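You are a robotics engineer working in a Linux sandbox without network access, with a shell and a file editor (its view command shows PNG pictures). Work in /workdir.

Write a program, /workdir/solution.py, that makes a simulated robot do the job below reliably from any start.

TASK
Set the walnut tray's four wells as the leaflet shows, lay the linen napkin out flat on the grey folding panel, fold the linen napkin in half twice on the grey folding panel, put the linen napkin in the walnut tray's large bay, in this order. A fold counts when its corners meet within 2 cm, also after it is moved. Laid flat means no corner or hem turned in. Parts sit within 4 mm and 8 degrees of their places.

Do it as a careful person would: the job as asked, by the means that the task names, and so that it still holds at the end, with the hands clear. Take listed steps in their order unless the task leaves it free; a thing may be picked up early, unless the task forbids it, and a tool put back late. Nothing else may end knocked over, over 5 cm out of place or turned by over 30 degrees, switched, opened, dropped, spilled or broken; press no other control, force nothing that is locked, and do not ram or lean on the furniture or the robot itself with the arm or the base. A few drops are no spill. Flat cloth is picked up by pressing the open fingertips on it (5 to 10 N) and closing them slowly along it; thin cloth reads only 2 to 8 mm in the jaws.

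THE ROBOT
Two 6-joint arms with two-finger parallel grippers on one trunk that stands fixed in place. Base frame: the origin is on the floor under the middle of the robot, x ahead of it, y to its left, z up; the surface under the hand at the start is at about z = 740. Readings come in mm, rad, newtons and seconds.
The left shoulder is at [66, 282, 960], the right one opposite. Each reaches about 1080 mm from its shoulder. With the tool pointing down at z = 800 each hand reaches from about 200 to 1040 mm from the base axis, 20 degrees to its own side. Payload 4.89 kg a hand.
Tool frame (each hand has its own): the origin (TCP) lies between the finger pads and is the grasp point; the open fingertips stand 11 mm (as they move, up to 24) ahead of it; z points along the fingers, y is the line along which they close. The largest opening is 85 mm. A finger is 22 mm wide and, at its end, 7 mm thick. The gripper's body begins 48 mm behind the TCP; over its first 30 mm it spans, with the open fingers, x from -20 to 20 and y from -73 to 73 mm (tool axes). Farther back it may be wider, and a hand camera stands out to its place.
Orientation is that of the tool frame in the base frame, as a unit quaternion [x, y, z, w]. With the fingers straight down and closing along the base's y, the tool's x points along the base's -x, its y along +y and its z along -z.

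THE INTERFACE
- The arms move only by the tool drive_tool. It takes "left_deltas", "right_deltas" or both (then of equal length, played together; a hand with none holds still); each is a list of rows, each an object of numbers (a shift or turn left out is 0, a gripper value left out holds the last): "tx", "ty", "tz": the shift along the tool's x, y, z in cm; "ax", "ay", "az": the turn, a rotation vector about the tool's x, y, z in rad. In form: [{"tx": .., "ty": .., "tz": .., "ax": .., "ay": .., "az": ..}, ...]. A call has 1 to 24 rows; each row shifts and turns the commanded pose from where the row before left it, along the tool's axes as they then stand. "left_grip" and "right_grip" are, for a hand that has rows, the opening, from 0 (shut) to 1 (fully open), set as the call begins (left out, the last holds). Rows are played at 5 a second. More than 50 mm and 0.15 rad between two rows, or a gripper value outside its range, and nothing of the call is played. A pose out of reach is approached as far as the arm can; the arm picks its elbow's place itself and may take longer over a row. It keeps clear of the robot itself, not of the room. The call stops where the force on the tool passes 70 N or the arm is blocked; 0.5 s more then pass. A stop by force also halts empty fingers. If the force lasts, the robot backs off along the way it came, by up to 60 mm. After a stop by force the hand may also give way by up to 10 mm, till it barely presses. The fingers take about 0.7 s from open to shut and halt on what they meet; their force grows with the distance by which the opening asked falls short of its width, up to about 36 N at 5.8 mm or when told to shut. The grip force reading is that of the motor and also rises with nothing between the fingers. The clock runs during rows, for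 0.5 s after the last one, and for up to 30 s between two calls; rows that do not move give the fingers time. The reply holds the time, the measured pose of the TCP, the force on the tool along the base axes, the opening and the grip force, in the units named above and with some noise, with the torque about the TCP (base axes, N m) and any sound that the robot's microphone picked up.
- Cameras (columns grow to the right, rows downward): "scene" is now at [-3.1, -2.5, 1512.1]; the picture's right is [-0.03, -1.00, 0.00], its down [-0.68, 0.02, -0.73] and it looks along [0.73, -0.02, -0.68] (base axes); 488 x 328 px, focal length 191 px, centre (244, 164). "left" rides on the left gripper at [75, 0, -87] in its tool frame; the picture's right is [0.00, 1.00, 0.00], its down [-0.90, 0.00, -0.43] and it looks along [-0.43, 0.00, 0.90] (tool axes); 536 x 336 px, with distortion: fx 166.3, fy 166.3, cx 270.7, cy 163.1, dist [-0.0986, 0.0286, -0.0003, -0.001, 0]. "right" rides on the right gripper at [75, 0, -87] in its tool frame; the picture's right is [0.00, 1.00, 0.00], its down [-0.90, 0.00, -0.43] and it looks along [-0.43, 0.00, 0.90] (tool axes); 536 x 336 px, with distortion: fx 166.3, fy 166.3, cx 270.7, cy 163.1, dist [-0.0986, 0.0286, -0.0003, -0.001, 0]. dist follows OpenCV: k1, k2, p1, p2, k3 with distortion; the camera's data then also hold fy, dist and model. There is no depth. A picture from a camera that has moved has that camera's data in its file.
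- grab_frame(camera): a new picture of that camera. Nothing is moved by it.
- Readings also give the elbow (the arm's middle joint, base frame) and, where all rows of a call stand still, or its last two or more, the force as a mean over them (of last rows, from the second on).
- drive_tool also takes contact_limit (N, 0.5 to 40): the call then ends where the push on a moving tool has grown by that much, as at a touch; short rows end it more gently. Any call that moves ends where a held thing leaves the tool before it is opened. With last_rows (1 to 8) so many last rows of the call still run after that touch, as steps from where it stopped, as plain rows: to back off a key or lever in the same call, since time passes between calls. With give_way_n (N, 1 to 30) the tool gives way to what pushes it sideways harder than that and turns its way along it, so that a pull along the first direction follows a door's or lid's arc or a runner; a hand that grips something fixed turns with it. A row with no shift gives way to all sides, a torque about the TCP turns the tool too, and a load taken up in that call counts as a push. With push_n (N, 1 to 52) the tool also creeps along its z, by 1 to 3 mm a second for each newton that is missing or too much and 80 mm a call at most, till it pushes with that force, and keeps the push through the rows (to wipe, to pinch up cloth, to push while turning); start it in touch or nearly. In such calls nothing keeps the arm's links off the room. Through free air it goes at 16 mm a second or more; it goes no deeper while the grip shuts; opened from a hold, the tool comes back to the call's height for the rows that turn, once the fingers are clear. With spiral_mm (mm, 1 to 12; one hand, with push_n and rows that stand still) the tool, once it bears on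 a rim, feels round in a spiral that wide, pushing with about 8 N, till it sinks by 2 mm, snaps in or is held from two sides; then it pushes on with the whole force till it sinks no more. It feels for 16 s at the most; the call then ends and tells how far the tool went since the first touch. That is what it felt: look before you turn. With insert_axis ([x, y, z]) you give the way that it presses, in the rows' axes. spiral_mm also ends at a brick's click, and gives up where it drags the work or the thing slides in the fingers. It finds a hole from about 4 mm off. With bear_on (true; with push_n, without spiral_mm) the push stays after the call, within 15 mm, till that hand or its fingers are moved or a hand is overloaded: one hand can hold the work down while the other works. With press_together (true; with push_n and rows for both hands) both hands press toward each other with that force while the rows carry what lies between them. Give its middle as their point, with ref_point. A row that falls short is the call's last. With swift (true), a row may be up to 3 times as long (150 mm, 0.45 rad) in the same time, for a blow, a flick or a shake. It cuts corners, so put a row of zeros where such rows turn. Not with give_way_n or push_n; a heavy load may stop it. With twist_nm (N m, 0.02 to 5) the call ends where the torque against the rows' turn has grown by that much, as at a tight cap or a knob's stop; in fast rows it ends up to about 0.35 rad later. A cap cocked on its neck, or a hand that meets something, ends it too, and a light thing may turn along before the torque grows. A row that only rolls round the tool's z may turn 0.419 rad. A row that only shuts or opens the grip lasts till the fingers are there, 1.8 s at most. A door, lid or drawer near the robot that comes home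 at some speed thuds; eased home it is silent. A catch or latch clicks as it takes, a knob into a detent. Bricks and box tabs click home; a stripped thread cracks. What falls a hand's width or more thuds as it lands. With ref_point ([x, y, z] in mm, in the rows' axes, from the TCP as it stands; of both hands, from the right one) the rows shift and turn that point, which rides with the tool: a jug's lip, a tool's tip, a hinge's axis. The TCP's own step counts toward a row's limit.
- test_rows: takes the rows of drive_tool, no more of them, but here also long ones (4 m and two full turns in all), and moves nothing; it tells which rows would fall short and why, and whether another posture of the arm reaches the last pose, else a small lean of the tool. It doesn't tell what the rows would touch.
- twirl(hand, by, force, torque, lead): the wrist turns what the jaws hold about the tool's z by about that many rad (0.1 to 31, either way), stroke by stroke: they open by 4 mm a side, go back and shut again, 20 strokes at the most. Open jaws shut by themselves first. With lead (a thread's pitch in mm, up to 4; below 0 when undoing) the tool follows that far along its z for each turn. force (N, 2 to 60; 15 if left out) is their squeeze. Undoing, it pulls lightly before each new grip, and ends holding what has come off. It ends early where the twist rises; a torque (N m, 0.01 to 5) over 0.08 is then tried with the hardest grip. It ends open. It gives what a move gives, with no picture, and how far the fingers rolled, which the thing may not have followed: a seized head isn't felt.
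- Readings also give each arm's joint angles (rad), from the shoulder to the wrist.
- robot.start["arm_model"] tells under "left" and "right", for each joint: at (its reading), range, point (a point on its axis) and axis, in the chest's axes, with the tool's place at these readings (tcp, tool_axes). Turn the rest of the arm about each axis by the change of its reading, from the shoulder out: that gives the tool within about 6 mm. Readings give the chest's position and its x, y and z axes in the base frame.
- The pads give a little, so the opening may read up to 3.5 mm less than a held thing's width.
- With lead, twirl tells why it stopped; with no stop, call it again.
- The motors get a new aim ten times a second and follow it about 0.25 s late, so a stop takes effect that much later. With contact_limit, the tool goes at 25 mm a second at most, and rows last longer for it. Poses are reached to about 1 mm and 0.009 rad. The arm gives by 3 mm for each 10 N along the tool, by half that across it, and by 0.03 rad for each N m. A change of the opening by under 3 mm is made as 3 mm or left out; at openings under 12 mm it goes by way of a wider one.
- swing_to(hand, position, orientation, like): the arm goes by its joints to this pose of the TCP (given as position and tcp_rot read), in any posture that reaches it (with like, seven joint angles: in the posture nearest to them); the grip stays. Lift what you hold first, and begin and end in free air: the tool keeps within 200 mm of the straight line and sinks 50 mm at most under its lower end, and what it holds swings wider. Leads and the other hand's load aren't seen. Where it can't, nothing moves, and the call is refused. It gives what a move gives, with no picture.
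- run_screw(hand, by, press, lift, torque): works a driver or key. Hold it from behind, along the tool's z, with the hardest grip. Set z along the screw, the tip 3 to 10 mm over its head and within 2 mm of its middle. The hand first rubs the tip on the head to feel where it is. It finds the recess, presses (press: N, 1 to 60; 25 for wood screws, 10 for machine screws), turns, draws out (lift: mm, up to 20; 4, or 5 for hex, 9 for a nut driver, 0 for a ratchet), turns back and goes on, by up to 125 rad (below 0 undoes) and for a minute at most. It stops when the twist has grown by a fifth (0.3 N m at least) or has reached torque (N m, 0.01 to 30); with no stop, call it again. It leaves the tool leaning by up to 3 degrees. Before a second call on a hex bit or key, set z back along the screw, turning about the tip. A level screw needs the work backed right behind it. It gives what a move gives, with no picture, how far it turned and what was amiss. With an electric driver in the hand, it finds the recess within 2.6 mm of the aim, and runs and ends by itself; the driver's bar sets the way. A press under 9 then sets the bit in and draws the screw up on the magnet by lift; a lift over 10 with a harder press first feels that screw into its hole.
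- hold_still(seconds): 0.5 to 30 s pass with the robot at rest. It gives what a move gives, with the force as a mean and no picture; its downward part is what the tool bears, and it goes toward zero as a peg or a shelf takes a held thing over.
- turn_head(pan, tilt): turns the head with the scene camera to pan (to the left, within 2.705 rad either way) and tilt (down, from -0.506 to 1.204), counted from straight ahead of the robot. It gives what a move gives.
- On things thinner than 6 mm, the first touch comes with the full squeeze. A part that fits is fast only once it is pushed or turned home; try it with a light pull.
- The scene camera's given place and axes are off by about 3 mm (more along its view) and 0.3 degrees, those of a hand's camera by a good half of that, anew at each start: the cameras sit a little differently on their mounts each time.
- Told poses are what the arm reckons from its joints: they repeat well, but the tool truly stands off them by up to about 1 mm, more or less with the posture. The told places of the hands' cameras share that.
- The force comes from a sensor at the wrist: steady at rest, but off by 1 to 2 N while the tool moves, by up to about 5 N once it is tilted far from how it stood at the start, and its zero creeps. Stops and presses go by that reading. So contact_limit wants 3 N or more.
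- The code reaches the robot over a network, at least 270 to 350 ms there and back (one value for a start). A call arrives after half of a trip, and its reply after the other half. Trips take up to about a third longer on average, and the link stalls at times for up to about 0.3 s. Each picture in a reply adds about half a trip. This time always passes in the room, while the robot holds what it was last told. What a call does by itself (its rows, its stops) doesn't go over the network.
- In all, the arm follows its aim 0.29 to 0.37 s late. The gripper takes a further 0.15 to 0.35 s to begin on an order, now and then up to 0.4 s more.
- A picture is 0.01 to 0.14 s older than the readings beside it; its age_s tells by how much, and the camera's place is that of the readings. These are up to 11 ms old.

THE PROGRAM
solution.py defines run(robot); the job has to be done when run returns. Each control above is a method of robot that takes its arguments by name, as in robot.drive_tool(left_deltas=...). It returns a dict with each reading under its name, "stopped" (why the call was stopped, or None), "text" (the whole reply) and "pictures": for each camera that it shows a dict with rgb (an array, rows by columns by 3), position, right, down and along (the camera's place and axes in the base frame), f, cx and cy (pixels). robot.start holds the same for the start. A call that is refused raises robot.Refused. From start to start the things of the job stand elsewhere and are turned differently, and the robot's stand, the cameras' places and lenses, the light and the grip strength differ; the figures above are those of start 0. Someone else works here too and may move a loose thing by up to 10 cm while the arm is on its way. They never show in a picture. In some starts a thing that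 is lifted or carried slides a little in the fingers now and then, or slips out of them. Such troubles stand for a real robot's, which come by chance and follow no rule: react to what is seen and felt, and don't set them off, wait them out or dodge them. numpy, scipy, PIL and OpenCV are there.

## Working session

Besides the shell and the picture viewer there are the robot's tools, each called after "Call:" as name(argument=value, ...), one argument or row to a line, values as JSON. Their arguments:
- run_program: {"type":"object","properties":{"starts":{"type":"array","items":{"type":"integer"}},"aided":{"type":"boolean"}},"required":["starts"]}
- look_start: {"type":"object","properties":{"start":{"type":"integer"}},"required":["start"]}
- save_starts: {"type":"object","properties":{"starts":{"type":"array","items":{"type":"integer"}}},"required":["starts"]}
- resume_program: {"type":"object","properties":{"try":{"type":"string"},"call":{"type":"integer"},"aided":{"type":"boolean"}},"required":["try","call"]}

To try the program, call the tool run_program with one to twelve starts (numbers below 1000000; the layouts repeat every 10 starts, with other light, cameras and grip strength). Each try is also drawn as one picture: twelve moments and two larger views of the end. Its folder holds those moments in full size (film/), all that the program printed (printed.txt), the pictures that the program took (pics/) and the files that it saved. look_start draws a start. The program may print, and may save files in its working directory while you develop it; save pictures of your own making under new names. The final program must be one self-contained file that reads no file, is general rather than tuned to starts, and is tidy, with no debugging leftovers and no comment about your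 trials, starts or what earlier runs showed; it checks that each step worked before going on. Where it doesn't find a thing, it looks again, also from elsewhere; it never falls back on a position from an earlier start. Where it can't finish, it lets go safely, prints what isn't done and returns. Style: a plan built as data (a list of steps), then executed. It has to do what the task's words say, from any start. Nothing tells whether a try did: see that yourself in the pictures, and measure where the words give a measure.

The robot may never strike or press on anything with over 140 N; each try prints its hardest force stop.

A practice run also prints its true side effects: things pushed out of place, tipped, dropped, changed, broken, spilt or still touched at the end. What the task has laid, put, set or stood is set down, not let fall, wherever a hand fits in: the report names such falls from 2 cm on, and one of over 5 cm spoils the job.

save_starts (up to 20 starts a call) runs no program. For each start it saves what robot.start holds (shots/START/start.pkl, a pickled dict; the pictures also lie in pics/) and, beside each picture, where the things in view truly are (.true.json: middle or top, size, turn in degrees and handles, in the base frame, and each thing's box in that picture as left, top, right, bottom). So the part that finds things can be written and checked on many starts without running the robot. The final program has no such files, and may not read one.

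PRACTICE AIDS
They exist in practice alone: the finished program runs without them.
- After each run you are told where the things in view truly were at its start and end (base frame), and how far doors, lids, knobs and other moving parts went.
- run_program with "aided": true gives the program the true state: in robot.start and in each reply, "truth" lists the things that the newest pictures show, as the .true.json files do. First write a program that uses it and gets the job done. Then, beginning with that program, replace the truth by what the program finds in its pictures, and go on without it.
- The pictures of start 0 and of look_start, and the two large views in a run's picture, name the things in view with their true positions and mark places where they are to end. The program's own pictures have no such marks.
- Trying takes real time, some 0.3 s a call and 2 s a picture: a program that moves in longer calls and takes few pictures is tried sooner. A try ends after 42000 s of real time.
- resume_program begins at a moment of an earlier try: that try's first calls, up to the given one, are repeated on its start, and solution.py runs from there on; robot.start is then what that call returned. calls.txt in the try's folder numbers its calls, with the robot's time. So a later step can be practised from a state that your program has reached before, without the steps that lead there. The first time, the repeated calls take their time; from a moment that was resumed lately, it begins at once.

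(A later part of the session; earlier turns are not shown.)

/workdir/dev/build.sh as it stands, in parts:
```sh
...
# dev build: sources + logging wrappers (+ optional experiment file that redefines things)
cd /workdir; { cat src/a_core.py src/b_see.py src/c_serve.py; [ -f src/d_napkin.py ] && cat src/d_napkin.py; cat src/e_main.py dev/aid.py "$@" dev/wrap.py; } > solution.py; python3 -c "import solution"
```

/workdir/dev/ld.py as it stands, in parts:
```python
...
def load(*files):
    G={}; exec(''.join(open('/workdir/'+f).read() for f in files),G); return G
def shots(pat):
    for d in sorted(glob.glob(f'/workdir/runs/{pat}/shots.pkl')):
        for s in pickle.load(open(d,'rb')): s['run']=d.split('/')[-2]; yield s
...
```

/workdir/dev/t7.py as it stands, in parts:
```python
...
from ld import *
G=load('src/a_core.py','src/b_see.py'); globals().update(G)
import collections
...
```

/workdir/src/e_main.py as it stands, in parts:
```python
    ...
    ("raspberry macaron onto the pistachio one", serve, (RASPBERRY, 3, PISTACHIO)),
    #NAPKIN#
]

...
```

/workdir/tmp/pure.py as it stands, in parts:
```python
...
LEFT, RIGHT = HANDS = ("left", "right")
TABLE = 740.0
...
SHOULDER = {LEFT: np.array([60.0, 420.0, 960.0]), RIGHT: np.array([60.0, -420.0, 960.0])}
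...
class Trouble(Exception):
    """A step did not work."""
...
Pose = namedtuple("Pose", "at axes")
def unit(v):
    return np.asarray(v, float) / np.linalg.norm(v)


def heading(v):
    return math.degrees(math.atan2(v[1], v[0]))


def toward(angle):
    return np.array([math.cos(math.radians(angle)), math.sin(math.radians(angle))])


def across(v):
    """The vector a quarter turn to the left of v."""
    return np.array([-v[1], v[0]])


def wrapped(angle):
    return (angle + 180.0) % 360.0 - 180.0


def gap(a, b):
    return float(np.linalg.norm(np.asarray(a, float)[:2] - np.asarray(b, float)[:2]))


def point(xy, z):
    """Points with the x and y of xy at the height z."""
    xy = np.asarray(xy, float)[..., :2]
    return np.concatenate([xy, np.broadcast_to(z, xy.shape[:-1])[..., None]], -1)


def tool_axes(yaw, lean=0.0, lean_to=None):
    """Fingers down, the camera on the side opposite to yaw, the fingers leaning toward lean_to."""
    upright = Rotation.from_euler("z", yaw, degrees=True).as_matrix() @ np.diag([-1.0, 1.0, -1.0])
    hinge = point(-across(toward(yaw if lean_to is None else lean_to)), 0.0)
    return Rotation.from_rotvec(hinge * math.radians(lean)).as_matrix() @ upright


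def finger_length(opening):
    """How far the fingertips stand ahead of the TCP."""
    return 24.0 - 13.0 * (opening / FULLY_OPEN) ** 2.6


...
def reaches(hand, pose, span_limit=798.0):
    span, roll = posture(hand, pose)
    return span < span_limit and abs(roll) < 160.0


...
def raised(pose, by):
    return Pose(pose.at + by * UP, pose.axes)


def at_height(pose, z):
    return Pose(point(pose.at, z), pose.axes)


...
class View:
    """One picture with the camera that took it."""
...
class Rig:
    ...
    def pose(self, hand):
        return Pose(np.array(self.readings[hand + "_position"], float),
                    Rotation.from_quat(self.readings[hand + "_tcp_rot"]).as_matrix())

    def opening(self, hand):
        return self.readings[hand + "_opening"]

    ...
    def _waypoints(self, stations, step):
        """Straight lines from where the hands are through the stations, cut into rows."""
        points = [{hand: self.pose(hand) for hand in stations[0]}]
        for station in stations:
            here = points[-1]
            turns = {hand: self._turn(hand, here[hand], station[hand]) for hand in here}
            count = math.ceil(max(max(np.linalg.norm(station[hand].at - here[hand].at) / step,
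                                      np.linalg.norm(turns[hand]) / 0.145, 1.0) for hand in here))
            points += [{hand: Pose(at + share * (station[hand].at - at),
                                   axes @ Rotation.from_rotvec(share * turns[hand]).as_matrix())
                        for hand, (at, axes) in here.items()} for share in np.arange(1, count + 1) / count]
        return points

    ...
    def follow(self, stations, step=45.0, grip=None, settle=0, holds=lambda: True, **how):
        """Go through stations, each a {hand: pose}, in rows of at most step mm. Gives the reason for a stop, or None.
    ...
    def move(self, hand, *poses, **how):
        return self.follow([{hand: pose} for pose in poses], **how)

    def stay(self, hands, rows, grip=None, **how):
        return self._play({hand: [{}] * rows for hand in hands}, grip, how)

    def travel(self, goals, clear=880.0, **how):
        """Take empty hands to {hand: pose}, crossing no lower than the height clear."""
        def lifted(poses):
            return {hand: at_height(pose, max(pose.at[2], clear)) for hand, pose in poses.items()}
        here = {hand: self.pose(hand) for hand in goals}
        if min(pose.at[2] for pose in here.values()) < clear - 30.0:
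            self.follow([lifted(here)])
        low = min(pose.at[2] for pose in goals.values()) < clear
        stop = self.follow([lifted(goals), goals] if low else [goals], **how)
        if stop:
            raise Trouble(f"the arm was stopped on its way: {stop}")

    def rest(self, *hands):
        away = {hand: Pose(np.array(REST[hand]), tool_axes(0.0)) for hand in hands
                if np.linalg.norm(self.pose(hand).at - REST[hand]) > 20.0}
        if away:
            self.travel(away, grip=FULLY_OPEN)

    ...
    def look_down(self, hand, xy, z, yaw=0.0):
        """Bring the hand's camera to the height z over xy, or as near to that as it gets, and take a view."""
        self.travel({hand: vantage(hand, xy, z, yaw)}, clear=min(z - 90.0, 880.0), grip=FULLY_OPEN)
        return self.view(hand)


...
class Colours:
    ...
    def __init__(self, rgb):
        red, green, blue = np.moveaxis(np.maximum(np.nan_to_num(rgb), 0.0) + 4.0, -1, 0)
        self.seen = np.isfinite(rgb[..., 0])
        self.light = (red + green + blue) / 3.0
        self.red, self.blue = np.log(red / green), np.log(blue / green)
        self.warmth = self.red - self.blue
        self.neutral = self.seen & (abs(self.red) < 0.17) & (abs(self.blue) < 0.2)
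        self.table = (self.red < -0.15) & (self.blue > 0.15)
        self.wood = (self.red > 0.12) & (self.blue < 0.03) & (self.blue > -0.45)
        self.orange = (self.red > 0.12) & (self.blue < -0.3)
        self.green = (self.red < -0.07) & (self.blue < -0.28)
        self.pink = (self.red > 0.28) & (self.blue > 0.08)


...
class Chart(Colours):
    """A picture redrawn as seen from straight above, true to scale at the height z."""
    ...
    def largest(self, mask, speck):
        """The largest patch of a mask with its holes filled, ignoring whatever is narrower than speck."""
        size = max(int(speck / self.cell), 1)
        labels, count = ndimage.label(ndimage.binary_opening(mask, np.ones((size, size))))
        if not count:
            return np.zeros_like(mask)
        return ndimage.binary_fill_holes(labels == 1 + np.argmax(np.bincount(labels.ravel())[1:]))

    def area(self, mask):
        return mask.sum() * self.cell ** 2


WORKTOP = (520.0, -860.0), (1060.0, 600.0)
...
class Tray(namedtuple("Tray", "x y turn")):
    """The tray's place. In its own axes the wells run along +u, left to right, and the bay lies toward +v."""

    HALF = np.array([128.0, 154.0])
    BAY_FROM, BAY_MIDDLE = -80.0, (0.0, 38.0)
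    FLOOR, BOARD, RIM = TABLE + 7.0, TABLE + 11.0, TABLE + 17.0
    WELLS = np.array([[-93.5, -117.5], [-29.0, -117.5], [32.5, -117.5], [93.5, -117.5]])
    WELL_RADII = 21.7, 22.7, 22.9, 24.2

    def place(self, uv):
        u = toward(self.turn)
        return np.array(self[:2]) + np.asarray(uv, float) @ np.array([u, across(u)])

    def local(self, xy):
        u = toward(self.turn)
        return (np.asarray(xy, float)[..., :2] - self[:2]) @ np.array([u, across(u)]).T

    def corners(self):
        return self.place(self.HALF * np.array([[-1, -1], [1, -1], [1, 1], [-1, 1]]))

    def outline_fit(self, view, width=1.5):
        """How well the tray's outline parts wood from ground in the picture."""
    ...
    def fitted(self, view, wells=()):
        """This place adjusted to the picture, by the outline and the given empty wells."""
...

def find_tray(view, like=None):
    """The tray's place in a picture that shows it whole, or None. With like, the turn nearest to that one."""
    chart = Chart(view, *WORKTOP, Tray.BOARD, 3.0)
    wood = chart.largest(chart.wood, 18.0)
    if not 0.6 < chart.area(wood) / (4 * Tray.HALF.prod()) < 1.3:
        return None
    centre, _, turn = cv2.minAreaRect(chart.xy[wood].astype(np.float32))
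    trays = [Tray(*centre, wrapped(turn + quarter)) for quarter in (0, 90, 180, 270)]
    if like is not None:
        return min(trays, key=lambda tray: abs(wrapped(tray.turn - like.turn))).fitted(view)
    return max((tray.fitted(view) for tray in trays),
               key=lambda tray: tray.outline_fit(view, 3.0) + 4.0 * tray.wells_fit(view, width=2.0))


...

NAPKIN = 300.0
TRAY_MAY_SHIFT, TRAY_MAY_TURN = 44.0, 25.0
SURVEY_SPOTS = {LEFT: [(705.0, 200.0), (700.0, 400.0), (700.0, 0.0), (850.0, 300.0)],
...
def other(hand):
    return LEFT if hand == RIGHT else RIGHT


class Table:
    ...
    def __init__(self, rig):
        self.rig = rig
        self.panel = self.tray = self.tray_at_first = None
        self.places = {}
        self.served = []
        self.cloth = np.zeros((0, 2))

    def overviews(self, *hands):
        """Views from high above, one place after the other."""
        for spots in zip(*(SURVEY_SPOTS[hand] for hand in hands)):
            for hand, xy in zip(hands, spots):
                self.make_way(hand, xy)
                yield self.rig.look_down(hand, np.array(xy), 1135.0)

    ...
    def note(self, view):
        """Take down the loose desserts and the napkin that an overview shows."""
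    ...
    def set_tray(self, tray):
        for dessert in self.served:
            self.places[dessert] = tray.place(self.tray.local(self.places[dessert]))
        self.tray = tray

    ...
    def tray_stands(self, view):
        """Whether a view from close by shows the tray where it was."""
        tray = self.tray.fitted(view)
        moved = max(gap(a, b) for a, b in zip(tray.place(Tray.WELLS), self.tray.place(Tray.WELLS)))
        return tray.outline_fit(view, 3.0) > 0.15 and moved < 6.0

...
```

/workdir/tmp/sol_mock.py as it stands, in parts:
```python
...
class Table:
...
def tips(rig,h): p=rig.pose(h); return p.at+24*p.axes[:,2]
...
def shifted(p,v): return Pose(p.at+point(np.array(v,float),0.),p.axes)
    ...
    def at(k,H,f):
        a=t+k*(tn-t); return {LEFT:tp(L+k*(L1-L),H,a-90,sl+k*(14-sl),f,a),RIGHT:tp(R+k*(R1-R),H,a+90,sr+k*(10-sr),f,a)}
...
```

View /workdir/tmp/a.png

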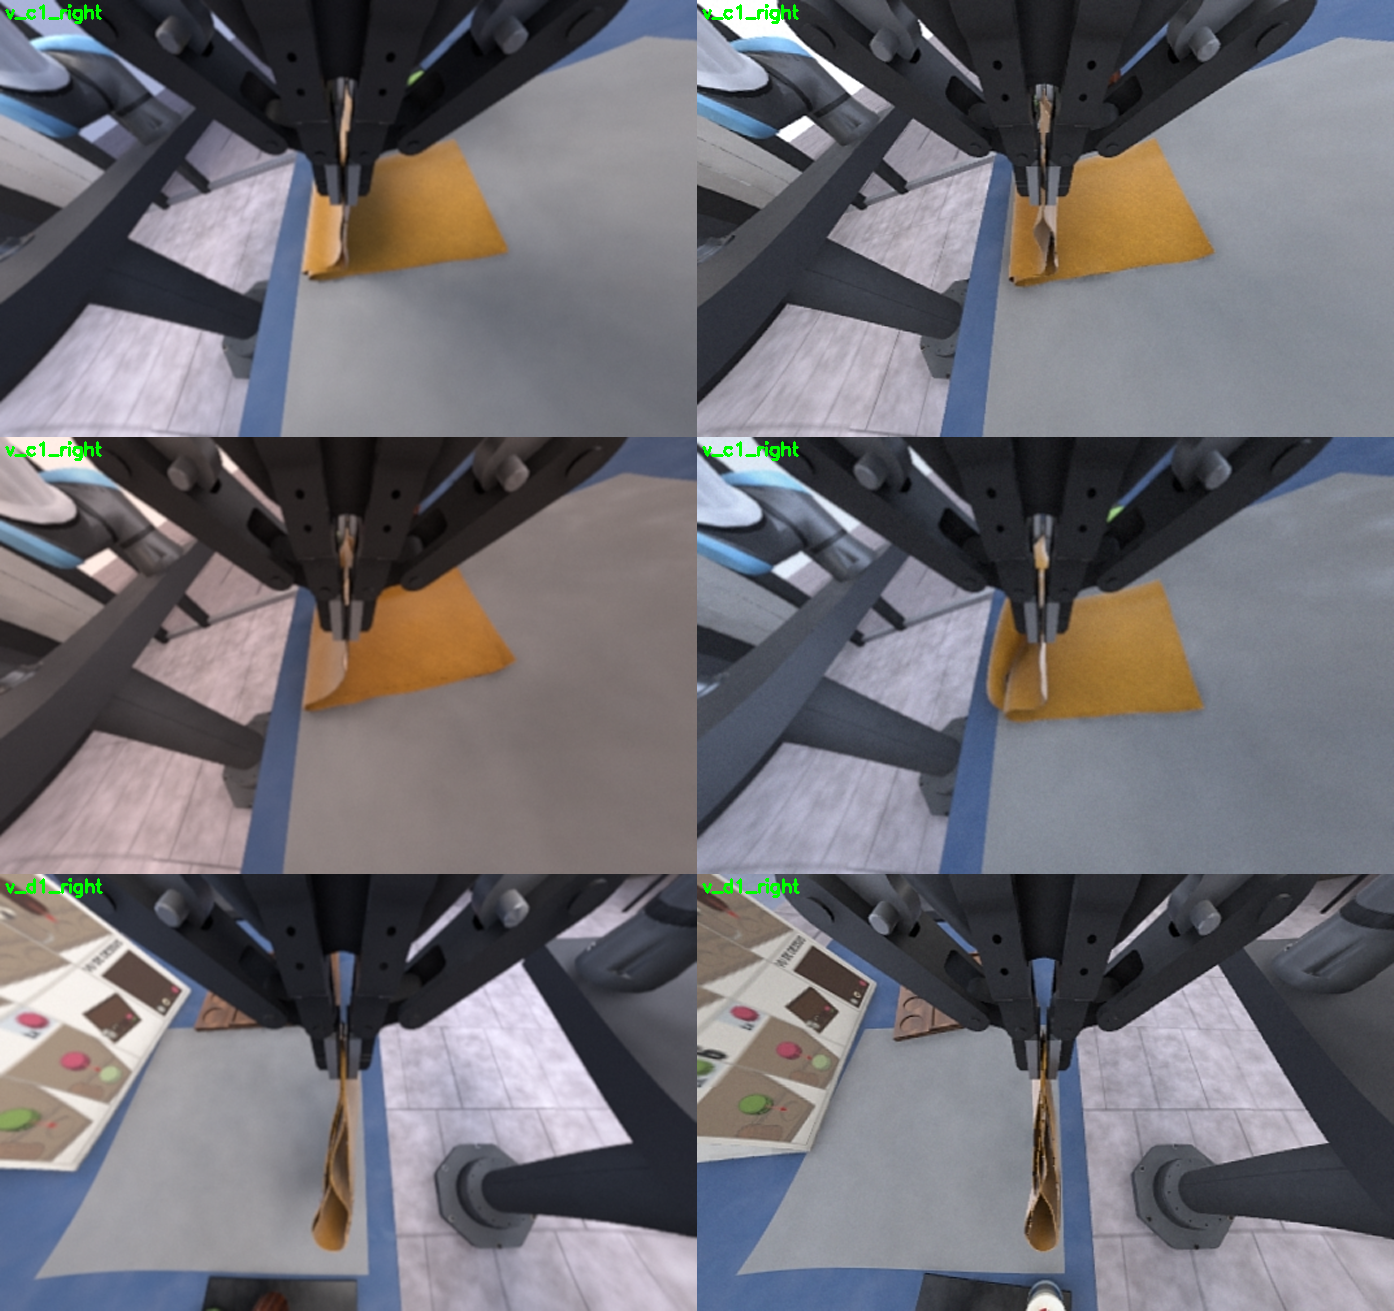

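```bash
cd /workdir && python3 - <<'E'
import re
p='src/a_core.py'; s=open(p).read()
s=s.replace('''def tool_axes(yaw, lean=0.0, lean_to=None):
    """Fingers down, the camera on the side opposite to yaw, the fingers leaning toward lean_to."""
    upright = Rotation.from_euler("z", yaw, degrees=True).as_matrix() @ np.diag([-1.0, 1.0, -1.0])
    hinge = point(-across(toward(yaw if lean_to is None else lean_to)), 0.0)
    return Rotation.from_rotvec(hinge * math.radians(lean)).as_matrix() @ upright
''','''def tipped(axes, lean, to):
    """These tool axes with the fingers leaning by that much more toward the heading to."""
    return Rotation.from_rotvec(point(-across(toward(to)), 0.0) * math.radians(lean)).as_matrix() @ axes


def tool_axes(yaw, lean=0.0):
    """Fingers down and leaning toward yaw, the camera on the opposite side."""
    return tipped(Rotation.from_euler("z", yaw, degrees=True).as_matrix() @ np.diag([-1.0, 1.0, -1.0]), lean, yaw)
''')
s=s.replace('''def at_height(pose, z):''','''def shifted(pose, by):
    return Pose(pose.at + point(by, 0.0), pose.axes)


def advanced(pose, by):
    return Pose(pose.at + by * pose.axes[:, 2], pose.axes)


def at_height(pose, z):''')
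s=s.replace('''    def opening(self, hand):''','''    def poses(self, hands):
        return {hand: self.pose(hand) for hand in hands}

    def opening(self, hand):''')
s=s.replace("points = [{hand: self.pose(hand) for hand in stations[0]}]","points = [self.poses(stations[0])]").replace("here = {hand: self.pose(hand) for hand in goals}","here = self.poses(goals)")
open(p,'w').write(s)

p='src/b_see.py'; s=open(p).read()
s=s.replace('''        self.light = (red + green + blue) / 3.0
''','''        self.light, self.glow = (red + green + blue) / 3.0, red - blue
''')
s=s.replace('''def find_tray(view, like=None):''','''    def followed(self, view):
        """Where the tray is now, if it has been shifted by a hand's breadth or less."""
        shifts = itertools.product(np.arange(-120.0, 121.0, 10.0), repeat=2)
        trays = [Tray(self.x + dx, self.y + dy, self.turn) for dx, dy in shifts]
        likeliest = sorted(trays, key=lambda tray: -tray.outline_fit(view, 8.0))[:4]
        return max((tray.fitted(view) for tray in likeliest), key=lambda tray: tray.outline_fit(view, 3.0))


def find_tray(view, like=None):''').replace('''0.4)))


    def followed''','''0.4)))

    def followed''')
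s+='''

def find_edge(view):
    """The x of the table's near edge in a picture from over the table, or None."""
    y = view.origin[1]
    chart = Chart(view, (WORKTOP[0][0], y - 200.0), (view.origin[0] + 60.0, y + 200.0), TABLE, 0.5)
    columns = np.flatnonzero(chart.table.sum(axis=0) > 20.0 / chart.cell)
    firsts = np.argmax(ndimage.binary_opening(chart.table, np.ones((12, 1)))[:, columns], axis=0)
    if len(columns) < 100 or np.median(firsts) < 12:
        return None
    rows = slice(int(np.median(firsts)) - 12, int(np.median(firsts)) + 13)
    if not chart.seen[rows, columns].mean() > 0.8:
        return None
    profile = np.median(chart.glow[rows, columns], axis=1)
    floor_share = np.clip((profile - profile[-1]) / (profile[0] - profile[-1]), 0.0, 1.0)
    return chart.xy[rows.start, 0, 0] + chart.cell * (floor_share.sum() - 0.5)


NAPKIN = 312.0


class Cloth:
    """The napkin as seen from above. Tips and corners count far right, near right, near left, far left.

    The tips are its outermost points, the corners the points where its straight sides would meet.
    """

    def __init__(self, chart, patch, about):
        self.area = chart.area(patch)
        self.outline = chart.xy[patch & ~ndimage.binary_erosion(patch)]
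        self.turn = about + (cv2.minAreaRect(self.outline.astype(np.float32))[2] - about + 45.0) % 90.0 - 45.0
        self.tips = np.array([self.extreme(self.turn + angle) for angle in (-45.0, -135.0, 135.0, 45.0)])
        sides = [self._side(a, b) for a, b in zip(self.tips, np.roll(self.tips, -1, axis=0))]
        self.corners = np.array([p + u * ((q - p) @ across(v)) / (u @ across(v))
                                 for (p, u), (q, v) in zip(sides[-1:] + sides, sides)])
        self.middle = self.corners.mean(axis=0)

    def extreme(self, angle):
        return self.outline[np.argsort(self.outline @ toward(angle))[-3:]].mean(axis=0)

    def _side(self, a, b):
        """A point on the side between two tips, and its direction."""
        along = unit(b - a)
        share, off = (self.outline - a) @ along / gap(a, b), (self.outline - a) @ across(along)
        points = self.outline[(share > 0.1) & (share < 0.9) & (abs(off) < 18.0)]
        if len(points) < 5:
            return a, along
        line = cv2.fitLine(points.astype(np.float32), cv2.DIST_HUBER, 0, 0.01, 0.01).ravel().astype(float)
        return line[2:], line[:2]

    def near_hem(self):
        """The right and the left end of the near hem, also of a rumpled napkin."""
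        return self.extreme(self.turn - 150.0), self.extreme(self.turn + 150.0)

    def sides(self):
        """The lengths of the right, near, left and far side, from tip to tip."""
        return np.linalg.norm(self.tips - np.roll(self.tips, -1, axis=0), axis=1)

    def bluntness(self):
        """How far each tip lies from where its corner should be."""
        return np.linalg.norm(self.tips - self.corners, axis=1)

    def skew(self):
        """By how much the diagonal from the far right tip is longer than the other."""
        return gap(self.tips[0], self.tips[2]) - gap(self.tips[1], self.tips[3])


def find_cloth(view, low, high, z=TABLE + 3.0, about=0.0):
    """The napkin, or its part between the corners low and high of a box, or None."""
    chart = Chart(view, low, high, z, 1.0)
    core = chart.largest(chart.orange & ~chart.wood, 9.0)
    if chart.area(core) < 3000.0:
        return None
    glowing = chart.glow > 0.47 * np.median(chart.glow[core])
    return Cloth(chart, chart.largest(glowing & ndimage.binary_dilation(core, iterations=6), 3.0), about)
'''
open(p,'w').write(s)

p='src/c_serve.py'; s=open(p).read()
s=s.replace("NAPKIN = 300.0\n","")
s=s.replace("self.panel = self.tray = self.tray_at_first = None","self.panel = self.edge = self.tray = self.tray_at_first = None")
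open(p,'w').write(s)
E
grep -n "NAPKIN" src/c_serve.py
cat > src/d_napkin.py <<'E'


# ---------------------------------------------------------------- hands on cloth

def tip_pose(xy, height, axes):
    """The pose that has the shut fingertips over xy, their lowest edge that high above the table."""
    lowest = 11.0 * abs(axes[2, 0]) + 7.0 * abs(axes[2, 1])
    return advanced(Pose(point(xy, TABLE + height + lowest), axes), -finger_length(0.0))


def fingertips(rig, hand):
    return advanced(rig.pose(hand), finger_length(0.0)).at[:2]


def each(poses, change, *by):
    return {hand: change(pose, *by) for hand, pose in poses.items()}


def least_lean(hand, places, yaw, to, least=0):
    """The least lean toward the heading to with which the fingertips reach all places, each an (xy, height)."""
    for lean in range(least, 61):
        if all(reaches(hand, tip_pose(xy, height, tipped(tool_axes(yaw), lean, to))) for xy, height in places):
            return lean
    raise Trouble("the napkin is out of reach")


def reaching(hand, xy, height, yaw, to=None):
    """The most upright pose with the fingertips over xy; unless told otherwise it leans away from the shoulder."""
    to = heading(xy - SHOULDER[hand][:2]) if to is None else to
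    lean = least_lean(hand, [(xy, height), (xy, height + 40.0)], yaw, to)
    return tip_pose(xy, height, tipped(tool_axes(yaw), lean, to))


def press_on(rig, poses, opening, force):
    """Set the fingertips on the cloth and press. Gives the poses in which they were meant to touch."""
    poses = each(poses, advanced, finger_length(0.0) - finger_length(opening))
    rig.travel(each(poses, raised, 40.0), grip=opening, clear=845.0)
    rig.follow([each(poses, raised, 7.0)], step=11.0, contact_limit=12.0)
    rig.stay(poses, 6, push_n=force)
    return poses


def lift_off(rig, hands):
    rig.follow([each(rig.poses(hands), raised, 50.0)], step=20.0)


def pinch(rig, poses, opening, force):
    """Pinch up the cloth. Lets go again and gives False unless every hand has some."""
    press_on(rig, poses, opening, force)
    rig.stay(poses, 3, grip=0.0, push_n=force)
    rig.stay(poses, 1)
    if holds_cloth(rig, poses):
        return True
    release(rig, poses, 30.0)
    return False


def holds_cloth(rig, hands):
    return all(0.6 < rig.opening(hand) < 14.0 for hand in hands)


def lead(rig, stations, step, settle=0):
    """Lead held cloth through stations."""
    hands = list(stations[0])
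    stop = rig.follow(stations, step=step, settle=settle, holds=lambda: holds_cloth(rig, hands))
    if stop or not holds_cloth(rig, hands):
        raise Trouble(stop or "the napkin slipped out of the fingers")


def release(rig, hands, opening):
    rig.stay(hands, 1, grip=opening)
    rig.follow([each(rig.poses(hands), advanced, -45.0)], step=15.0)


def drag(rig, path, opening, force, step):
    """Press the left fingertips on the cloth and slide it along a path of (xy, yaw)."""
    rig.rest(RIGHT)
    poses = [reaching(LEFT, xy, 0.0, yaw) for xy, yaw in path]
    press_on(rig, {LEFT: poses[0]}, opening, force)
    sunk = rig.pose(LEFT).at[2] - poses[0].at[2]
    rig.move(LEFT, *(raised(pose, sunk) for pose in poses[1:]), step=step, push_n=force, settle=2)
    lift_off(rig, [LEFT])


def look_at_napkin(table, hand, xy, z, box=WORKTOP, about=0.0, level=TABLE + 3.0):
    """The napkin as a hand's camera sees it from the height z over xy, or from a little farther back."""
    rig = table.rig
    if not holds_cloth(rig, [other(hand)]):
        rig.rest(other(hand))
    for back in (0.0, 40.0):
        view = rig.look_down(hand, np.array(xy) - (back, 0.0), z + back)
        cloth = find_cloth(view, *box, level, about)
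        if cloth is not None:
            edge = find_edge(view) if hand == RIGHT else None
            table.edge, table.cloth = edge or table.edge, cloth.outline[::16]
            return cloth
    raise Trouble("the napkin is not seen where it should be")


def look_at_panel(table, y):
    return look_at_napkin(table, RIGHT, (table.panel[0][0] + 80.0, y), 1110.0,
                          ((WORKTOP[0][0], y - 260.0), (WORKTOP[1][0], y + 260.0)))


# ---------------------------------------------------------------- laying the napkin out

WITHIN_BOTH_REACHES = np.array([870.0, -25.0])
HELD_APART = 270.0

# The way of the held corners as (x from the panel's near edge, height): the far hem touches first and is drawn flat.
LAYING_PATH = ((380.0, 290.0), (280.0, 258.0), (220.0, 195.0), (135.0, 105.0), (82.0, 50.0), (52.0, 20.0),
               (38.0, 8.0), (26.0, 4.0))


def tray_reach(table):
    return table.tray.corners()[:, 1].max()


def napkin_middle(table):
    """The y at which the flat napkin's middle is to lie: clear of the tray, on the panel, between the arms."""
    return max(min(-75.0, table.panel[1][1] - NAPKIN / 2 - 4.0), tray_reach(table) + NAPKIN / 2 + 16.0)


def look_at_near_hem(table):
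    """The right and the left end of the napkin's near hem."""
    for _ in range(3):
        if not len(table.cloth):
            for view in table.overviews(LEFT):
                table.note(view)
        if not len(table.cloth):
            raise Trouble("the napkin is nowhere seen")
        y = (table.cloth[:, 1].min() + table.cloth[:, 1].max()) / 2
        xy = np.array([table.cloth[:, 0].min() - 30.0, y])
        ends = look_at_napkin(table, LEFT, xy, 1040.0, ((WORKTOP[0][0], y - 320.0), (1160.0, y + 320.0))).near_hem()
        if abs(ends[0][1] + ends[1][1] - 2 * y) < 120.0 and min(ends[0][0], ends[1][0]) > xy[0] - 90.0:
            break
    return ends


def corner_hold(hand, corner, along):
    """The pose for pinching a corner across its hem, which runs off along that direction."""
    inward = across(along) * (1.0 if hand == LEFT else -1.0)
    xy, yaw = corner + 14.0 * along + 15.0 * inward, heading(along)
    return reaching(hand, xy, 0.0, yaw, yaw if along @ (xy - SHOULDER[hand][:2]) > 0.0 else yaw + 180.0)


def take_right_corner(table):
    """Draw the near hem's right end within reach and pinch it."""
    for _ in range(6):
        right, left = look_at_near_hem(table)
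        along = unit(left - right)
        if right[1] > WITHIN_BOTH_REACHES[1] + 40.0:
            xy, shift = right + 28.0 * along - 35.0 * across(along), WITHIN_BOTH_REACHES - right
            drag(table.rig, [(xy, -60.0), (xy + shift, -60.0)], 0.0, 9.0, 15.0)
            table.cloth = table.cloth + shift
            continue
        table.rig.rest(LEFT)
        if pinch(table.rig, {RIGHT: corner_hold(RIGHT, right, along)}, 36.0, 7.0):
            return
    raise Trouble("the napkin's right corner cannot be taken")


def take_left_corner(table):
    """Draw the napkin onto the panel by its right corner and pinch the left one."""
    rig = table.rig
    start = fingertips(rig, RIGHT)
    shift = np.array([0.0, napkin_middle(table) - 145.0 - start[1]])
    if shift[1] < -40.0:
        lead(rig, [{RIGHT: raised(rig.pose(RIGHT), 8.0)}, {RIGHT: reaching(RIGHT, start + shift, 8.0, 90.0)}], 20.0)
        table.cloth = table.cloth + shift
    for _ in range(4):
        _, left = look_at_near_hem(table)
        held = fingertips(rig, RIGHT) - (15.0, 14.0)
        if pinch(rig, {LEFT: corner_hold(LEFT, left, unit(held - left))}, 36.0, 7.0):
            return
    raise Trouble("the napkin's left corner cannot be taken")


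def both_corners(xy, height, apart=HELD_APART, turn=0.0):
    half = toward(turn + 90.0) * apart / 2
    return {LEFT: reaching(LEFT, xy + half, height, turn - 90.0, turn),
            RIGHT: reaching(RIGHT, xy - half, height, turn + 90.0, turn)}


def spread(table):
    """Let the napkin hang out from its near corners and lay it down toward the robot."""
    rig, near, y = table.rig, table.panel[0][0], napkin_middle(table) + 12.0
    left, right = (fingertips(rig, hand) for hand in HANDS)
    halfway = both_corners((left + right) / 2 + (20.0, 0.0), 130.0, (gap(left, right) + HELD_APART) / 2,
                           (heading(left - right) - 90.0) / 2)
    lead(rig, [each(rig.poses(HANDS), raised, 20.0)], 12.0)
    lead(rig, [halfway, both_corners(np.array([near + 280.0, y]), 340.0)], 28.0, settle=8)
    lead(rig, [both_corners(np.array([near + 390.0, y]), 305.0)], 28.0, settle=8)
    lead(rig, [both_corners(np.array([near + x, y]), height) for x, height in LAYING_PATH], 16.0)
    release(rig, HANDS, 36.0)


def press_corners(rig, cloth):
    """Press out the kinks that the pinches have left in the near corners."""
    _, right, left, _ = cloth.tips
    along = unit(left - right)
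    inward, yaw = -12.0 * across(along), heading(along)
    press_on(rig, {LEFT: reaching(LEFT, left - 20.0 * along + inward, 0.0, yaw - 180.0),
                   RIGHT: reaching(RIGHT, right + 20.0 * along + inward, 0.0, yaw)}, 10.0, 12.0)
    lift_off(rig, HANDS)


def pull_square(rig, cloth):
    """Stretch the shorter diagonal."""
    left, right = cloth.tips[[3, 1] if cloth.skew() > 0.0 else [2, 0]]
    along, by = unit(right - left), 2.0 + 0.46 * min(abs(cloth.skew()), 30.0)
    press_on(rig, {LEFT: reaching(LEFT, left + 45.0 * along, 0.0, -30.0),
                   RIGHT: reaching(RIGHT, right - 45.0 * along, 0.0, 60.0)}, 0.0, 12.0)
    rig.follow([{LEFT: shifted(rig.pose(LEFT), -by * along), RIGHT: shifted(rig.pose(RIGHT), by * along)}],
               step=2.0, push_n=12.0, settle=3)
    lift_off(rig, HANDS)


def lies_flat(cloth, slack=0.0):
    return cloth.sides().min() > NAPKIN - 20.0 - slack and cloth.bluntness().max() < 13.0 + slack


def lay_out(table):
    """Lay the napkin flat and square on the panel."""
    rig = table.rig
    for _ in range(4):
        take_right_corner(table)
        take_left_corner(table)
        spread(table)
        cloth = look_at_panel(table, napkin_middle(table))
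        if not lies_flat(cloth, slack=15.0):
            continue
        press_corners(rig, cloth)
        cloth = look_at_panel(table, cloth.middle[1])
        for _ in range(2):
            if abs(cloth.skew()) > 7.0:
                pull_square(rig, cloth)
                cloth = look_at_panel(table, cloth.middle[1])
        if lies_flat(cloth):
            table.napkin = cloth
            return
    raise Trouble("the napkin does not lie flat")


# ---------------------------------------------------------------- the first fold

# The way of the held crease as (y from where it is to lie, height): both halves touch first and are drawn flat.
FIRST_FOLD_PATH = ((-245.0, 145.0), (-135.0, 109.0), (-85.0, 60.0), (-35.0, 20.0), (-15.0, 4.0))
HANGING_HALF = 157.0


def is_halved(cloth):
    right, near, left, far = cloth.sides()
    return max(near, far) < NAPKIN / 2 + 8.0 and max(right, left) < NAPKIN + 10.0 and cloth.bluntness().max() < 13.0


def fold_once(table):
    """Pinch both ends of the napkin's middle line, let the halves hang together and lay them down to the right."""
    rig, cloth = table.rig, table.napkin
    crease = min(max(-10.0, tray_reach(table) + 255.0), table.panel[1][1] - 20.0)
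    path = [(crease - 260.0, HANGING_HALF)] + [(crease + y, height) for y, height in FIRST_FOLD_PATH]
    for _ in range(3):
        near, far = cloth.tips[[1, 2]].mean(axis=0), cloth.tips[[0, 3]].mean(axis=0)
        along = unit(far - near)
        starts = {LEFT: near + 15.0 * along, RIGHT: far - 5.0 * along}
        xs = {LEFT: table.panel[0][0] + 30.0, RIGHT: table.panel[0][0] + 30.0 + gap(*starts.values())}
        leans = {hand: least_lean(hand, [(starts[hand], HANGING_HALF)] + [((xs[hand], y), z) for y, z in path],
                                  0.0, 0.0, least) for hand, least in ((LEFT, 10), (RIGHT, 17))}
        holds = {hand: tip_pose(starts[hand], 0.0, tool_axes(heading(along), leans[hand])) for hand in HANDS}
        if pinch(rig, holds, 56.0, 9.0):
            break
        cloth = look_at_panel(table, cloth.middle[1])
    else:
        raise Trouble("the napkin's middle line cannot be taken")
    stations = [{hand: tip_pose((xs[hand], y), height, tool_axes(0.0, leans[hand])) for hand in HANDS}
                for y, height in path]
    lead(rig, [each(holds, raised, 25.0), each(holds, raised, HANGING_HALF), stations[0]], 18.0, settle=6)
    lead(rig, stations[1:], 14.0)
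    release(rig, HANDS, 30.0)
    table.napkin = look_at_panel(table, crease - NAPKIN / 4)
    if not is_halved(table.napkin):
        raise Trouble("the corners of the first fold do not meet")


# ---------------------------------------------------------------- the second fold

# Layers are taken together by their faces where they stand out over the table's edge, too little to droop.
HEM_OVERHANG, CORNER_OVERHANG, SHORT_OF_EDGE = 17.0, 33.0, 4.0
SCOOP_LEAN, SCOOP_OPENING = 72.0, 60.0

# The way of the held hem as (x from the table's edge, height, lean).
SECOND_FOLD_PATH = ((0.0, 43.0, 60.0), (10.0, 104.0, 35.0), (15.0, 146.0, 10.0), (60.0, 137.0, -5.0),
                    (120.0, 85.0, -20.0))


def look_at_overhang(table, y, about=0.0):
    box = (table.edge - 70.0, y - 150.0), (table.edge + (150.0 if about == 0.0 else 230.0), y + 150.0)
    return look_at_napkin(table, RIGHT, (table.edge + 40.0, y), 1020.0, box, about, TABLE + 1.0)


def scoop(table, holds, most):
    """Come in from beyond the table's edge and shut the fingers on what stands out. holds(x, height, lean) poses them."""
    rig, x = table.rig, table.edge - SHORT_OF_EDGE
    above, before, there = holds(x - 35.0, 85.0, 45.0), holds(x - 32.0, -1.5, SCOOP_LEAN), holds(x, -1.5, SCOOP_LEAN)
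    rig.travel(above, grip=SCOOP_OPENING, clear=850.0)
    rig.follow([before])
    rig.follow([there], step=10.0, contact_limit=6.0)
    rig.stay(there, 2, grip=0.0)
    if holds_cloth(rig, there) and rig.opening(RIGHT) < most:
        return True
    rig.stay(there, 2, grip=SCOOP_OPENING)
    rig.follow([before, above], step=20.0)
    return False


def hem_over_edge(table, overhang):
    """Slide the once-folded napkin till its near hem stands out that far. Gives the hem's right and left end."""
    cloth = table.napkin
    for _ in range(5):
        _, right, left, _ = cloth.corners
        middle, inward = (right + left) / 2, -across(unit(left - right))
        if abs(table.edge - overhang - middle[0]) < 2.5 and abs(right[0] - left[0]) < 5.0:
            return right, left
        goal = np.array([table.edge - overhang + 74.0, middle[1]])
        drag(table.rig, [(middle + 74.0 * inward, heading(inward)), (goal, 0.0)], 70.0, 8.0, 7.0)
        cloth = table.napkin = look_at_overhang(table, middle[1])
    raise Trouble("the napkin cannot be slid to the table's edge")


def hem_holds(right, left):
    """The poses of both hands on a hem between these y, leaning apart so that they have room side by side."""
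    def holds(x, height, lean, aside=0.0):
        back = 2.0 * math.sin(math.radians(lean))
        return {LEFT: tip_pose((x - back, left - 18.0 + aside), height, tipped(tool_axes(-90.0, 22.0), lean, 0.0)),
                RIGHT: tip_pose((x, right + 16.0 + aside), height, tipped(tool_axes(90.0, 11.0), lean, 0.0))}
    return holds


def far_corner(table, expected):
    """The folded napkin's far right corner, seen past the fingers that hold its near hem."""
    cloth = find_cloth(table.rig.view(RIGHT), expected - (70.0, 40.0), expected + (50.0, 110.0))
    if cloth is None or gap(cloth.corners[0], expected) > 25.0:
        return expected
    return cloth.corners[0]


def is_quartered(cloth, slack=0.0):
    return cloth.sides().max() < NAPKIN / 2 + 14.0 + slack and cloth.bluntness().max() < 15.0 + slack


def look_at_pack(table, y):
    near = table.panel[0][0]
    return look_at_napkin(table, RIGHT, (near + 60.0, y), 1020.0, ((near - 80.0, y - 180.0), (near + 330.0, y + 180.0)),
                          level=TABLE + 6.0)


def fold_again(table):
    """Take the near hem by both layers and lay it over onto the far hem."""
    rig = table.rig
    for overhang in (HEM_OVERHANG, HEM_OVERHANG - 3.0, HEM_OVERHANG + 2.0):
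        right, left = hem_over_edge(table, overhang)
        holds = hem_holds(right[1], left[1])
        if scoop(table, holds, 6.0):
            break
        table.napkin = look_at_overhang(table, (right[1] + left[1]) / 2)
    else:
        raise Trouble("the napkin's hem cannot be taken")
    lead(rig, [holds(table.edge + x, height, lean) for x, height, lean in SECOND_FOLD_PATH], 16.0, settle=2)
    far = far_corner(table, right + (NAPKIN - 66.0, 0.0))
    x, aside = far[0] - (table.edge - right[0]) + 1.0, far[1] - right[1]
    lead(rig, [holds(x - 17.0, 37.0, -30.0, aside), holds(x, 10.0, -33.0, aside)], 9.0)
    release(rig, HANDS, 16.0)
    table.napkin = look_at_pack(table, far[1] + NAPKIN / 4)
    if not is_quartered(table.napkin):
        raise Trouble("the corners of the second fold do not meet")


# ---------------------------------------------------------------- into the bay

# The way of the held corners as (distance past the bay's middle, height over its floor, lean backward).
BAY_PATH = ((-135.0, 210.0, 0.0), (-131.0, 185.0, 0.0), (-46.0, 143.0, 0.0), (9.0, 90.0, 12.0), (56.0, 35.0, 36.0),
            (80.0, 11.0, 36.0))
OVER_DESSERTS = 275.0


def corners_over_edge(table, overhang):
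    """Turn and slide the folded napkin till its four corners stand out over the table's edge. Gives their place."""
    cloth, lead_corner = table.napkin, table.napkin.corners[0]
    y = min(cloth.middle[1], table.panel[1][1] - 125.0)
    for _ in range(5):
        turn = wrapped(180.0 - heading(lead_corner - cloth.middle))
        if abs(table.edge - overhang - lead_corner[0]) < 3.0 and abs(turn) < 8.0:
            return lead_corner
        radius = gap(lead_corner, cloth.middle)
        goal = np.array([table.edge - overhang + radius, y])
        aside = np.array([cloth.middle[0], y])
        stages = [(aside, -turn), (goal + (overhang + 6.0, 0.0), 0.0)] if abs(turn) > 20.0 else []
        drag(table.rig, [(cloth.middle, -turn), *stages, (goal, 0.0)], 60.0, 8.0, 7.0)
        cloth = look_at_overhang(table, y, about=-135.0)
        table.napkin, lead_corner = cloth, cloth.corners[0]
    raise Trouble("the napkin cannot be slid to the table's edge")


def corner_holds(y):
    return lambda x, height, lean: {RIGHT: tip_pose((x, y), height, tipped(tool_axes(-90.0), lean, 0.0))}


def bay_path(tray):
    """The poses for laying the napkin into the bay along one of its diagonals, the first one clear of the desserts."""
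    middle = tray.place(np.add(Tray.BAY_MIDDLE, (0.0, 9.0)))
    for way in sorted(tray.turn + np.arange(45.0, 360.0, 90.0), key=lambda way: abs(wrapped(way + 160.0))):
        poses = [tip_pose(middle + past * toward(way), Tray.FLOOR - TABLE + height,
                          tipped(tool_axes(way + 90.0), -lean, way))
                 for past, height, lean in ((BAY_PATH[0][0], OVER_DESSERTS, 0.0), *BAY_PATH)]
        for lean in range(0, 41, 4):
            start = [Pose(advanced(pose, 24.0).at - 24.0 * axes[:, 2], axes) for pose in poses[:4]
                     for axes in [tipped(pose.axes, -lean, way)]]
            if all(reaches(RIGHT, pose) for pose in start + poses[4:]):
                return start + poses[4:]
    raise Trouble("the tray's bay is out of reach")


def lies_in_bay(tray, cloth):
    return np.all(abs(tray.local(cloth.tips) - Tray.BAY_MIDDLE) < Tray.BAY_HALF)


def put_in_bay(table):
    """Take the folded napkin by its four corners and lay it into the tray."""
    rig = table.rig
    for overhang in (CORNER_OVERHANG, CORNER_OVERHANG - 4.0, CORNER_OVERHANG + 4.0):
        corner = corners_over_edge(table, overhang)
        holds = corner_holds(corner[1])
        if scoop(table, holds, 7.0):
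            break
        table.napkin = look_at_overhang(table, corner[1], about=-135.0)
    else:
        raise Trouble("the napkin's corners cannot be taken")
    lead(rig, [holds(table.edge + x, height, lean)
               for x, height, lean in ((0.0, 43.0, 60.0), (25.0, 110.0, 35.0), (70.0, OVER_DESSERTS + 7.0, 0.0))], 18.0)
    for _ in range(3):
        path = bay_path(table.tray)
        lead(rig, [{RIGHT: path[0]}], 25.0, settle=4)
        view = rig.view(RIGHT)
        if table.tray_stands(view):
            break
        table.set_tray(table.tray.followed(view))
    lead(rig, [{RIGHT: pose} for pose in bay_path(table.tray)[1:]], 14.0)
    release(rig, [RIGHT], 18.0)
    bay = table.tray.place(Tray.BAY_MIDDLE)
    table.napkin = look_at_napkin(table, RIGHT, bay - (40.0, 0.0), 1040.0, (bay - 170.0, bay + 170.0),
                                  table.tray.turn, Tray.FLOOR + 6.0)
    if not (lies_in_bay(table.tray, table.napkin) and is_quartered(table.napkin, slack=10.0)):
        raise Trouble("the napkin does not lie folded in the bay")
E
python3 - <<'E'
p='/workdir/src/b_see.py'; s=open(p).read()
s=s.replace("BAY_FROM, BAY_MIDDLE = -80.0, (0.0, 38.0)","BAY_FROM, BAY_MIDDLE, BAY_HALF = -80.0, (0.0, 38.0), (118.0, 106.0)")
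open(p,'w').write(s)
p='/workdir/src/c_serve.py'; s=open(p).read()
s=s.replace("self.panel = self.edge = self.tray = self.tray_at_first = None","self.panel = self.edge = self.tray = self.tray_at_first = self.napkin = None")
open(p,'w').write(s)
p='/workdir/src/e_main.py'; s=open(p).read()
s=s.replace('''    #NAPKIN#
''','''    ("lay the napkin out flat on the panel", lay_out, ()),
    ("fold the napkin in half", fold_once, ()),
    ("fold the napkin in half again", fold_again, ()),
    ("put the napkin in the large bay", put_in_bay, ()),
''')
open(p,'w').write(s)
E
cat src/a_core.py src/b_see.py src/c_serve.py src/d_napkin.py src/e_main.py > tmp/pure.py; python3 -c "import sys; sys.path.insert(0,'tmp'); import pure"; sed -n 68,76p src/c_serve.py
```

```text
43:        if chart.area(cloth) > 0.2 * NAPKIN ** 2:
93:        return np.array([near, left - NAPKIN]), np.array([near + NAPKIN, left])
        taken = [self.places[dessert] for dessert in (*self.served, *beside)]
        return [well for well, xy in enumerate(self.tray.place(Tray.WELLS)) if all(gap(xy, t) > 45.0 for t in taken)]

    def look_at_wells(self, yaw=0.0):
        view = self.rig.look_down(RIGHT, self.tray.place(Tray.WELLS.mean(axis=0)), 935.0, yaw)
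        self.set_tray(self.tray.fitted(view, self.free_wells()))

    def tray_stands(self, view):
        """Whether a view from close by shows the tray where it was."""
```

```bash
cd /workdir && python3 - <<'E'
p='/workdir/src/d_napkin.py'; s=open(p).read()
s=s.replace('''    if not holds_cloth(rig, [other(hand)]):
        rig.rest(other(hand))
''','''    if hand == RIGHT:
        rig.rest(LEFT)
''')
s=s.replace('''    for _ in range(6):
        right, left = look_at_near_hem(table)''','''    for _ in range(6):
        table.rig.rest(RIGHT)
        right, left = look_at_near_hem(table)''')
open(p,'w').write(s)
E
cat > dev/pure.sh <<'E'
cd /workdir; cat src/a_core.py src/b_see.py src/c_serve.py src/d_napkin.py src/e_main.py > tmp/pure.py
E
chmod +x dev/pure.sh; dev/pure.sh
cat > tmp/ev1.py <<'E'
import sys,glob,pickle,time; sys.path.insert(0,'/workdir/tmp')
from pure import *
np.set_printoptions(precision=1,suppress=True,linewidth=200)
E=[];R=[]
for f in sorted(glob.glob('/workdir/runs/03[1235]_*/shots.pkl')):
    S=pickle.load(open(f,'rb'))
    for i,s in enumerate(S):
        if s['cam']!='right' or s['tag']!='topview': continue
        v=View(s['pic'],s['pose'][1]@s['err']); e=find_edge(v)
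        if e is not None: E.append((v.origin[0],v.origin[2],e))
        else: E.append((v.origin[0],v.origin[2],np.nan))
        if 'linen napkin' not in s['truth']: continue
        K=np.array(s['truth']['linen napkin']['own_corners'])[:,:2]; y=v.origin[1]
        if s['truth']['linen napkin']['lies_open']>.9:
            c=find_cloth(v,(520,y-260),(1060,y+260))
            R.append([*(c.tips[[1,2]].mean(0)-K[[1,2]].mean(0)),*(c.tips[[0,3]].mean(0)-K[[0,3]].mean(0)),c.skew()-(gap(K[0],K[2])-gap(K[1],K[3])),c.sides().min(),c.bluntness().max(),c.area/312**2])
E=np.array(E)
for x in np.unique(np.round(E[:,0],-1)):
    k=np.round(E[:,0],-1)==x; print(x,k.sum(),np.isnan(E[k,2]).sum(),np.nanmean(E[k,1]).round(),np.nanmean(E[k,2]).round(1),np.nanstd(E[k,2]).round(1),np.nanmin(E[k,2]).round(1),np.nanmax(E[k,2]).round(1))
R=np.array(R); print(len(R)); 
for q in (0,5,50,95,100): print(q,np.percentile(R,q,axis=0).round(2))
E
python3 tmp/ev1.py 2>&1 | grep -v Warn
```

```text
  k=np.round(E[:,0],-1)==x; print(x,k.sum(),np.isnan(E[k,2]).sum(),np.nanmean(E[k,1]).round(),np.nanmean(E[k,2]).round(1),np.nanstd(E[k,2]).round(1),np.nanmin(E[k,2]).round(1),np.nanmax(E[k,2]).round(1))
  var = nanvar(a, axis=axis, dtype=dtype, out=out, ddof=ddof,
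  k=np.round(E[:,0],-1)==x; print(x,k.sum(),np.isnan(E[k,2]).sum(),np.nanmean(E[k,1]).round(),np.nanmean(E[k,2]).round(1),np.nanstd(E[k,2]).round(1),np.nanmin(E[k,2]).round(1),np.nanmax(E[k,2]).round(1))
690.0 22 22 1002.0 nan nan nan nan
700.0 20 20 1002.0 nan nan nan nan
720.0 48 48 1062.0 nan nan nan nan
730.0 32 32 1062.0 nan nan nan nan
750.0 72 72 1050.0 nan nan nan nan
760.0 30 30 1062.0 nan nan nan nan
770.0 14 14 1002.0 nan nan nan nan
126
0 [ -5.3  -4.1  -9.2  -4.   -8.1 287.7   4.7   0.9]
5 [  1.7  -2.   -5.7  -2.1  -2.  292.3   5.2   1. ]
50 [  2.8  -0.1  -3.   -0.9   2.  299.3   7.    1. ]
95 [  4.2   1.3  -0.5   0.7   4.8 305.   12.2   1. ]
100 [  5.    3.1   0.2   2.2   5.5 306.2  12.9   1. ]
```

```bash
cd /workdir && cat > tmp/ev2.py <<'E'
import sys,glob,pickle,time,json; sys.path.insert(0,'/workdir/tmp')
from pure import *
np.set_printoptions(precision=1,suppress=True,linewidth=200)
E=[]
for f in sorted(glob.glob('/workdir/runs/03[1235]_*/shots.pkl')+glob.glob('/workdir/runs/019_*/shots.pkl')):
    S=pickle.load(open(f,'rb'))
    for i,s in enumerate(S):
        if s['cam']=='scene': continue
        v=View(s['pic'],s['pose'][1]@s['err'])
        if v.origin[0]<590 or v.origin[2]<900: continue
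        e=find_edge(v)
        if e is not None: E.append((s['cam']=='right',np.any(s['err']),*v.origin,heading(-s['pose'][1][:,0]),e))
E=np.array(E); print(len(E))
for c in(0,1):
  for k in (0,1):
    m=(E[:,0]==c)&(E[:,1]==k)
    if m.any(): print(c,k,m.sum(),np.percentile(E[m,-1],[0,5,25,50,75,95,100]))
print(E[(E[:,0]==1)&(E[:,1]==1)][:30])
# far corner
for st in (600,604,620,624):
    d=f'/workdir/runs/035_start{st}'; S=pickle.load(open(d+'/shots.pkl','rb'))
    for j in sorted(glob.glob(d+'/pics/*right.json')):
        J=json.load(open(j))
        if 'position' not in J: continue
        if abs(J['position'][0]-738)<25 and abs(J['position'][2]-915)<25 and abs(J['position'][1]+210)<40:
            J['rgb']=cv2.imread(j[:-5]+'.png')[...,::-1]
            ax=tipped(tool_axes(90,11),-20,0); v=View(J,ax@S[-1]['err']); ex=np.array([809,-134.])
            c=find_cloth(v,ex-(70,40),ex+(50,110)); print(st,j[-20:],v.origin,c.corners[0],c.tips[0],c.turn)
E
python3 tmp/ev2.py 2>&1 | grep -v Warn; ls runs/035_start600/pics | head -8
```

```text
246
0 0 72 [576.9 577.8 579.2 581.  583.  765.5 823.9]
1 0 10 [578.7 579.  580.5 582.9 583.6 590.7 594.2]
1 1 164 [ 578.7  579.5  580.   580.6  580.9  934.8 1017.2]
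[[   1.     1.  1015.8 -277.8  936.8 -148.4  965.7]
 [   1.     1.  1005.9 -239.2  936.3 -148.3  965. ]
 [   1.     1.  1005.5 -219.5  935.4 -148.3  964.6]
 [   1.     1.   741.1  -48.9  935.7  -88.4  580.4]
 [   1.     1.   741.    24.7  913.   -88.4  580.6]
 [   1.     1.   741.6  -47.4  935.2  -88.5  580.5]
 [   1.     1.   738.    26.9  911.5  -88.1  580.5]
 [   1.     1.   741.5  -47.8  935.5  -88.4  580.5]
 [   1.     1.   739.4   25.7  901.6  -88.1  580.6]
 [   1.     1.   741.8  -48.4  934.9  -88.1  580.9]
 [   1.     1.   739.2   26.9  900.3  -88.1  580.4]
 [   1.     1.   740.6  -47.4  934.8  -88.1  580.8]
 [   1.     1.   740.8  -47.3  935.4  -88.4  580.4]
 [   1.     1.   741.5  -47.9  935.7  -88.4  580.7]
 [   1.     1.   741.5  -47.5  935.3  -88.1  580.7]
 [   1.     1.   740.8  -49.2  935.   -88.4  580.4]
 [   1.     1.   860.4 -334.8  936.1  -87.9  580.3]
 [   1.     1.   740.9  -48.2  935.7  -88.1  580.5]
 [   1.     1.  1000.6 -241.5  937.6 -141.2  578.7]
 [   1.     1.  1013.5 -297.1  937.1 -151.8 1000.6]
 [   1.     1.  1018.5 -398.4  936.8 -151.6 1017.2]
 [   1.     1.  1021.4 -489.   936.5 -161.8  927.9]
 [   1.     1.   741.4  -72.2  936.8  -71.7  579.6]
 [   1.     1.   722.6   -1.2  914.6  -71.8  579.8]
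 [   1.     1.   750.3 -340.7  902.   -71.8  579.3]
 [   1.     1.   708.3 -434.8  937.3  -71.8  579.8]
 [   1.     1.   598.9   36.   934.1  -71.8  580.4]
 [   1.     1.   742.6  -71.6  936.5  -71.9  579.7]
 [   1.     1.   718.4   -1.1  911.8  -71.4  579.6]
 [   1.     1.   729.6 -495.2  937.2  -71.8  579.8]]
600 /pics/127_right.json [ 732.8 -212.   918.7] [ 804.3 -135.1] [ 803. -133.] 0.0
604 /pics/127_right.json [ 731.1 -214.5  922.4] [ 810.5 -140.3] [ 810.7 -136. ] 0.0
620 /pics/126_right.json [ 729.8 -211.6  920.1] [ 794.2 -149.8] [ 795. -148.] 0.0
624 /pics/125_right.json [ 731.3 -234.5  921.6] [ 819.5 -136.3] [ 819. -132.] 0.0
000_left.json
000_left.png
000_right.json
000_right.png
000_scene.json
000_scene.png
003_left.json
003_left.png
```

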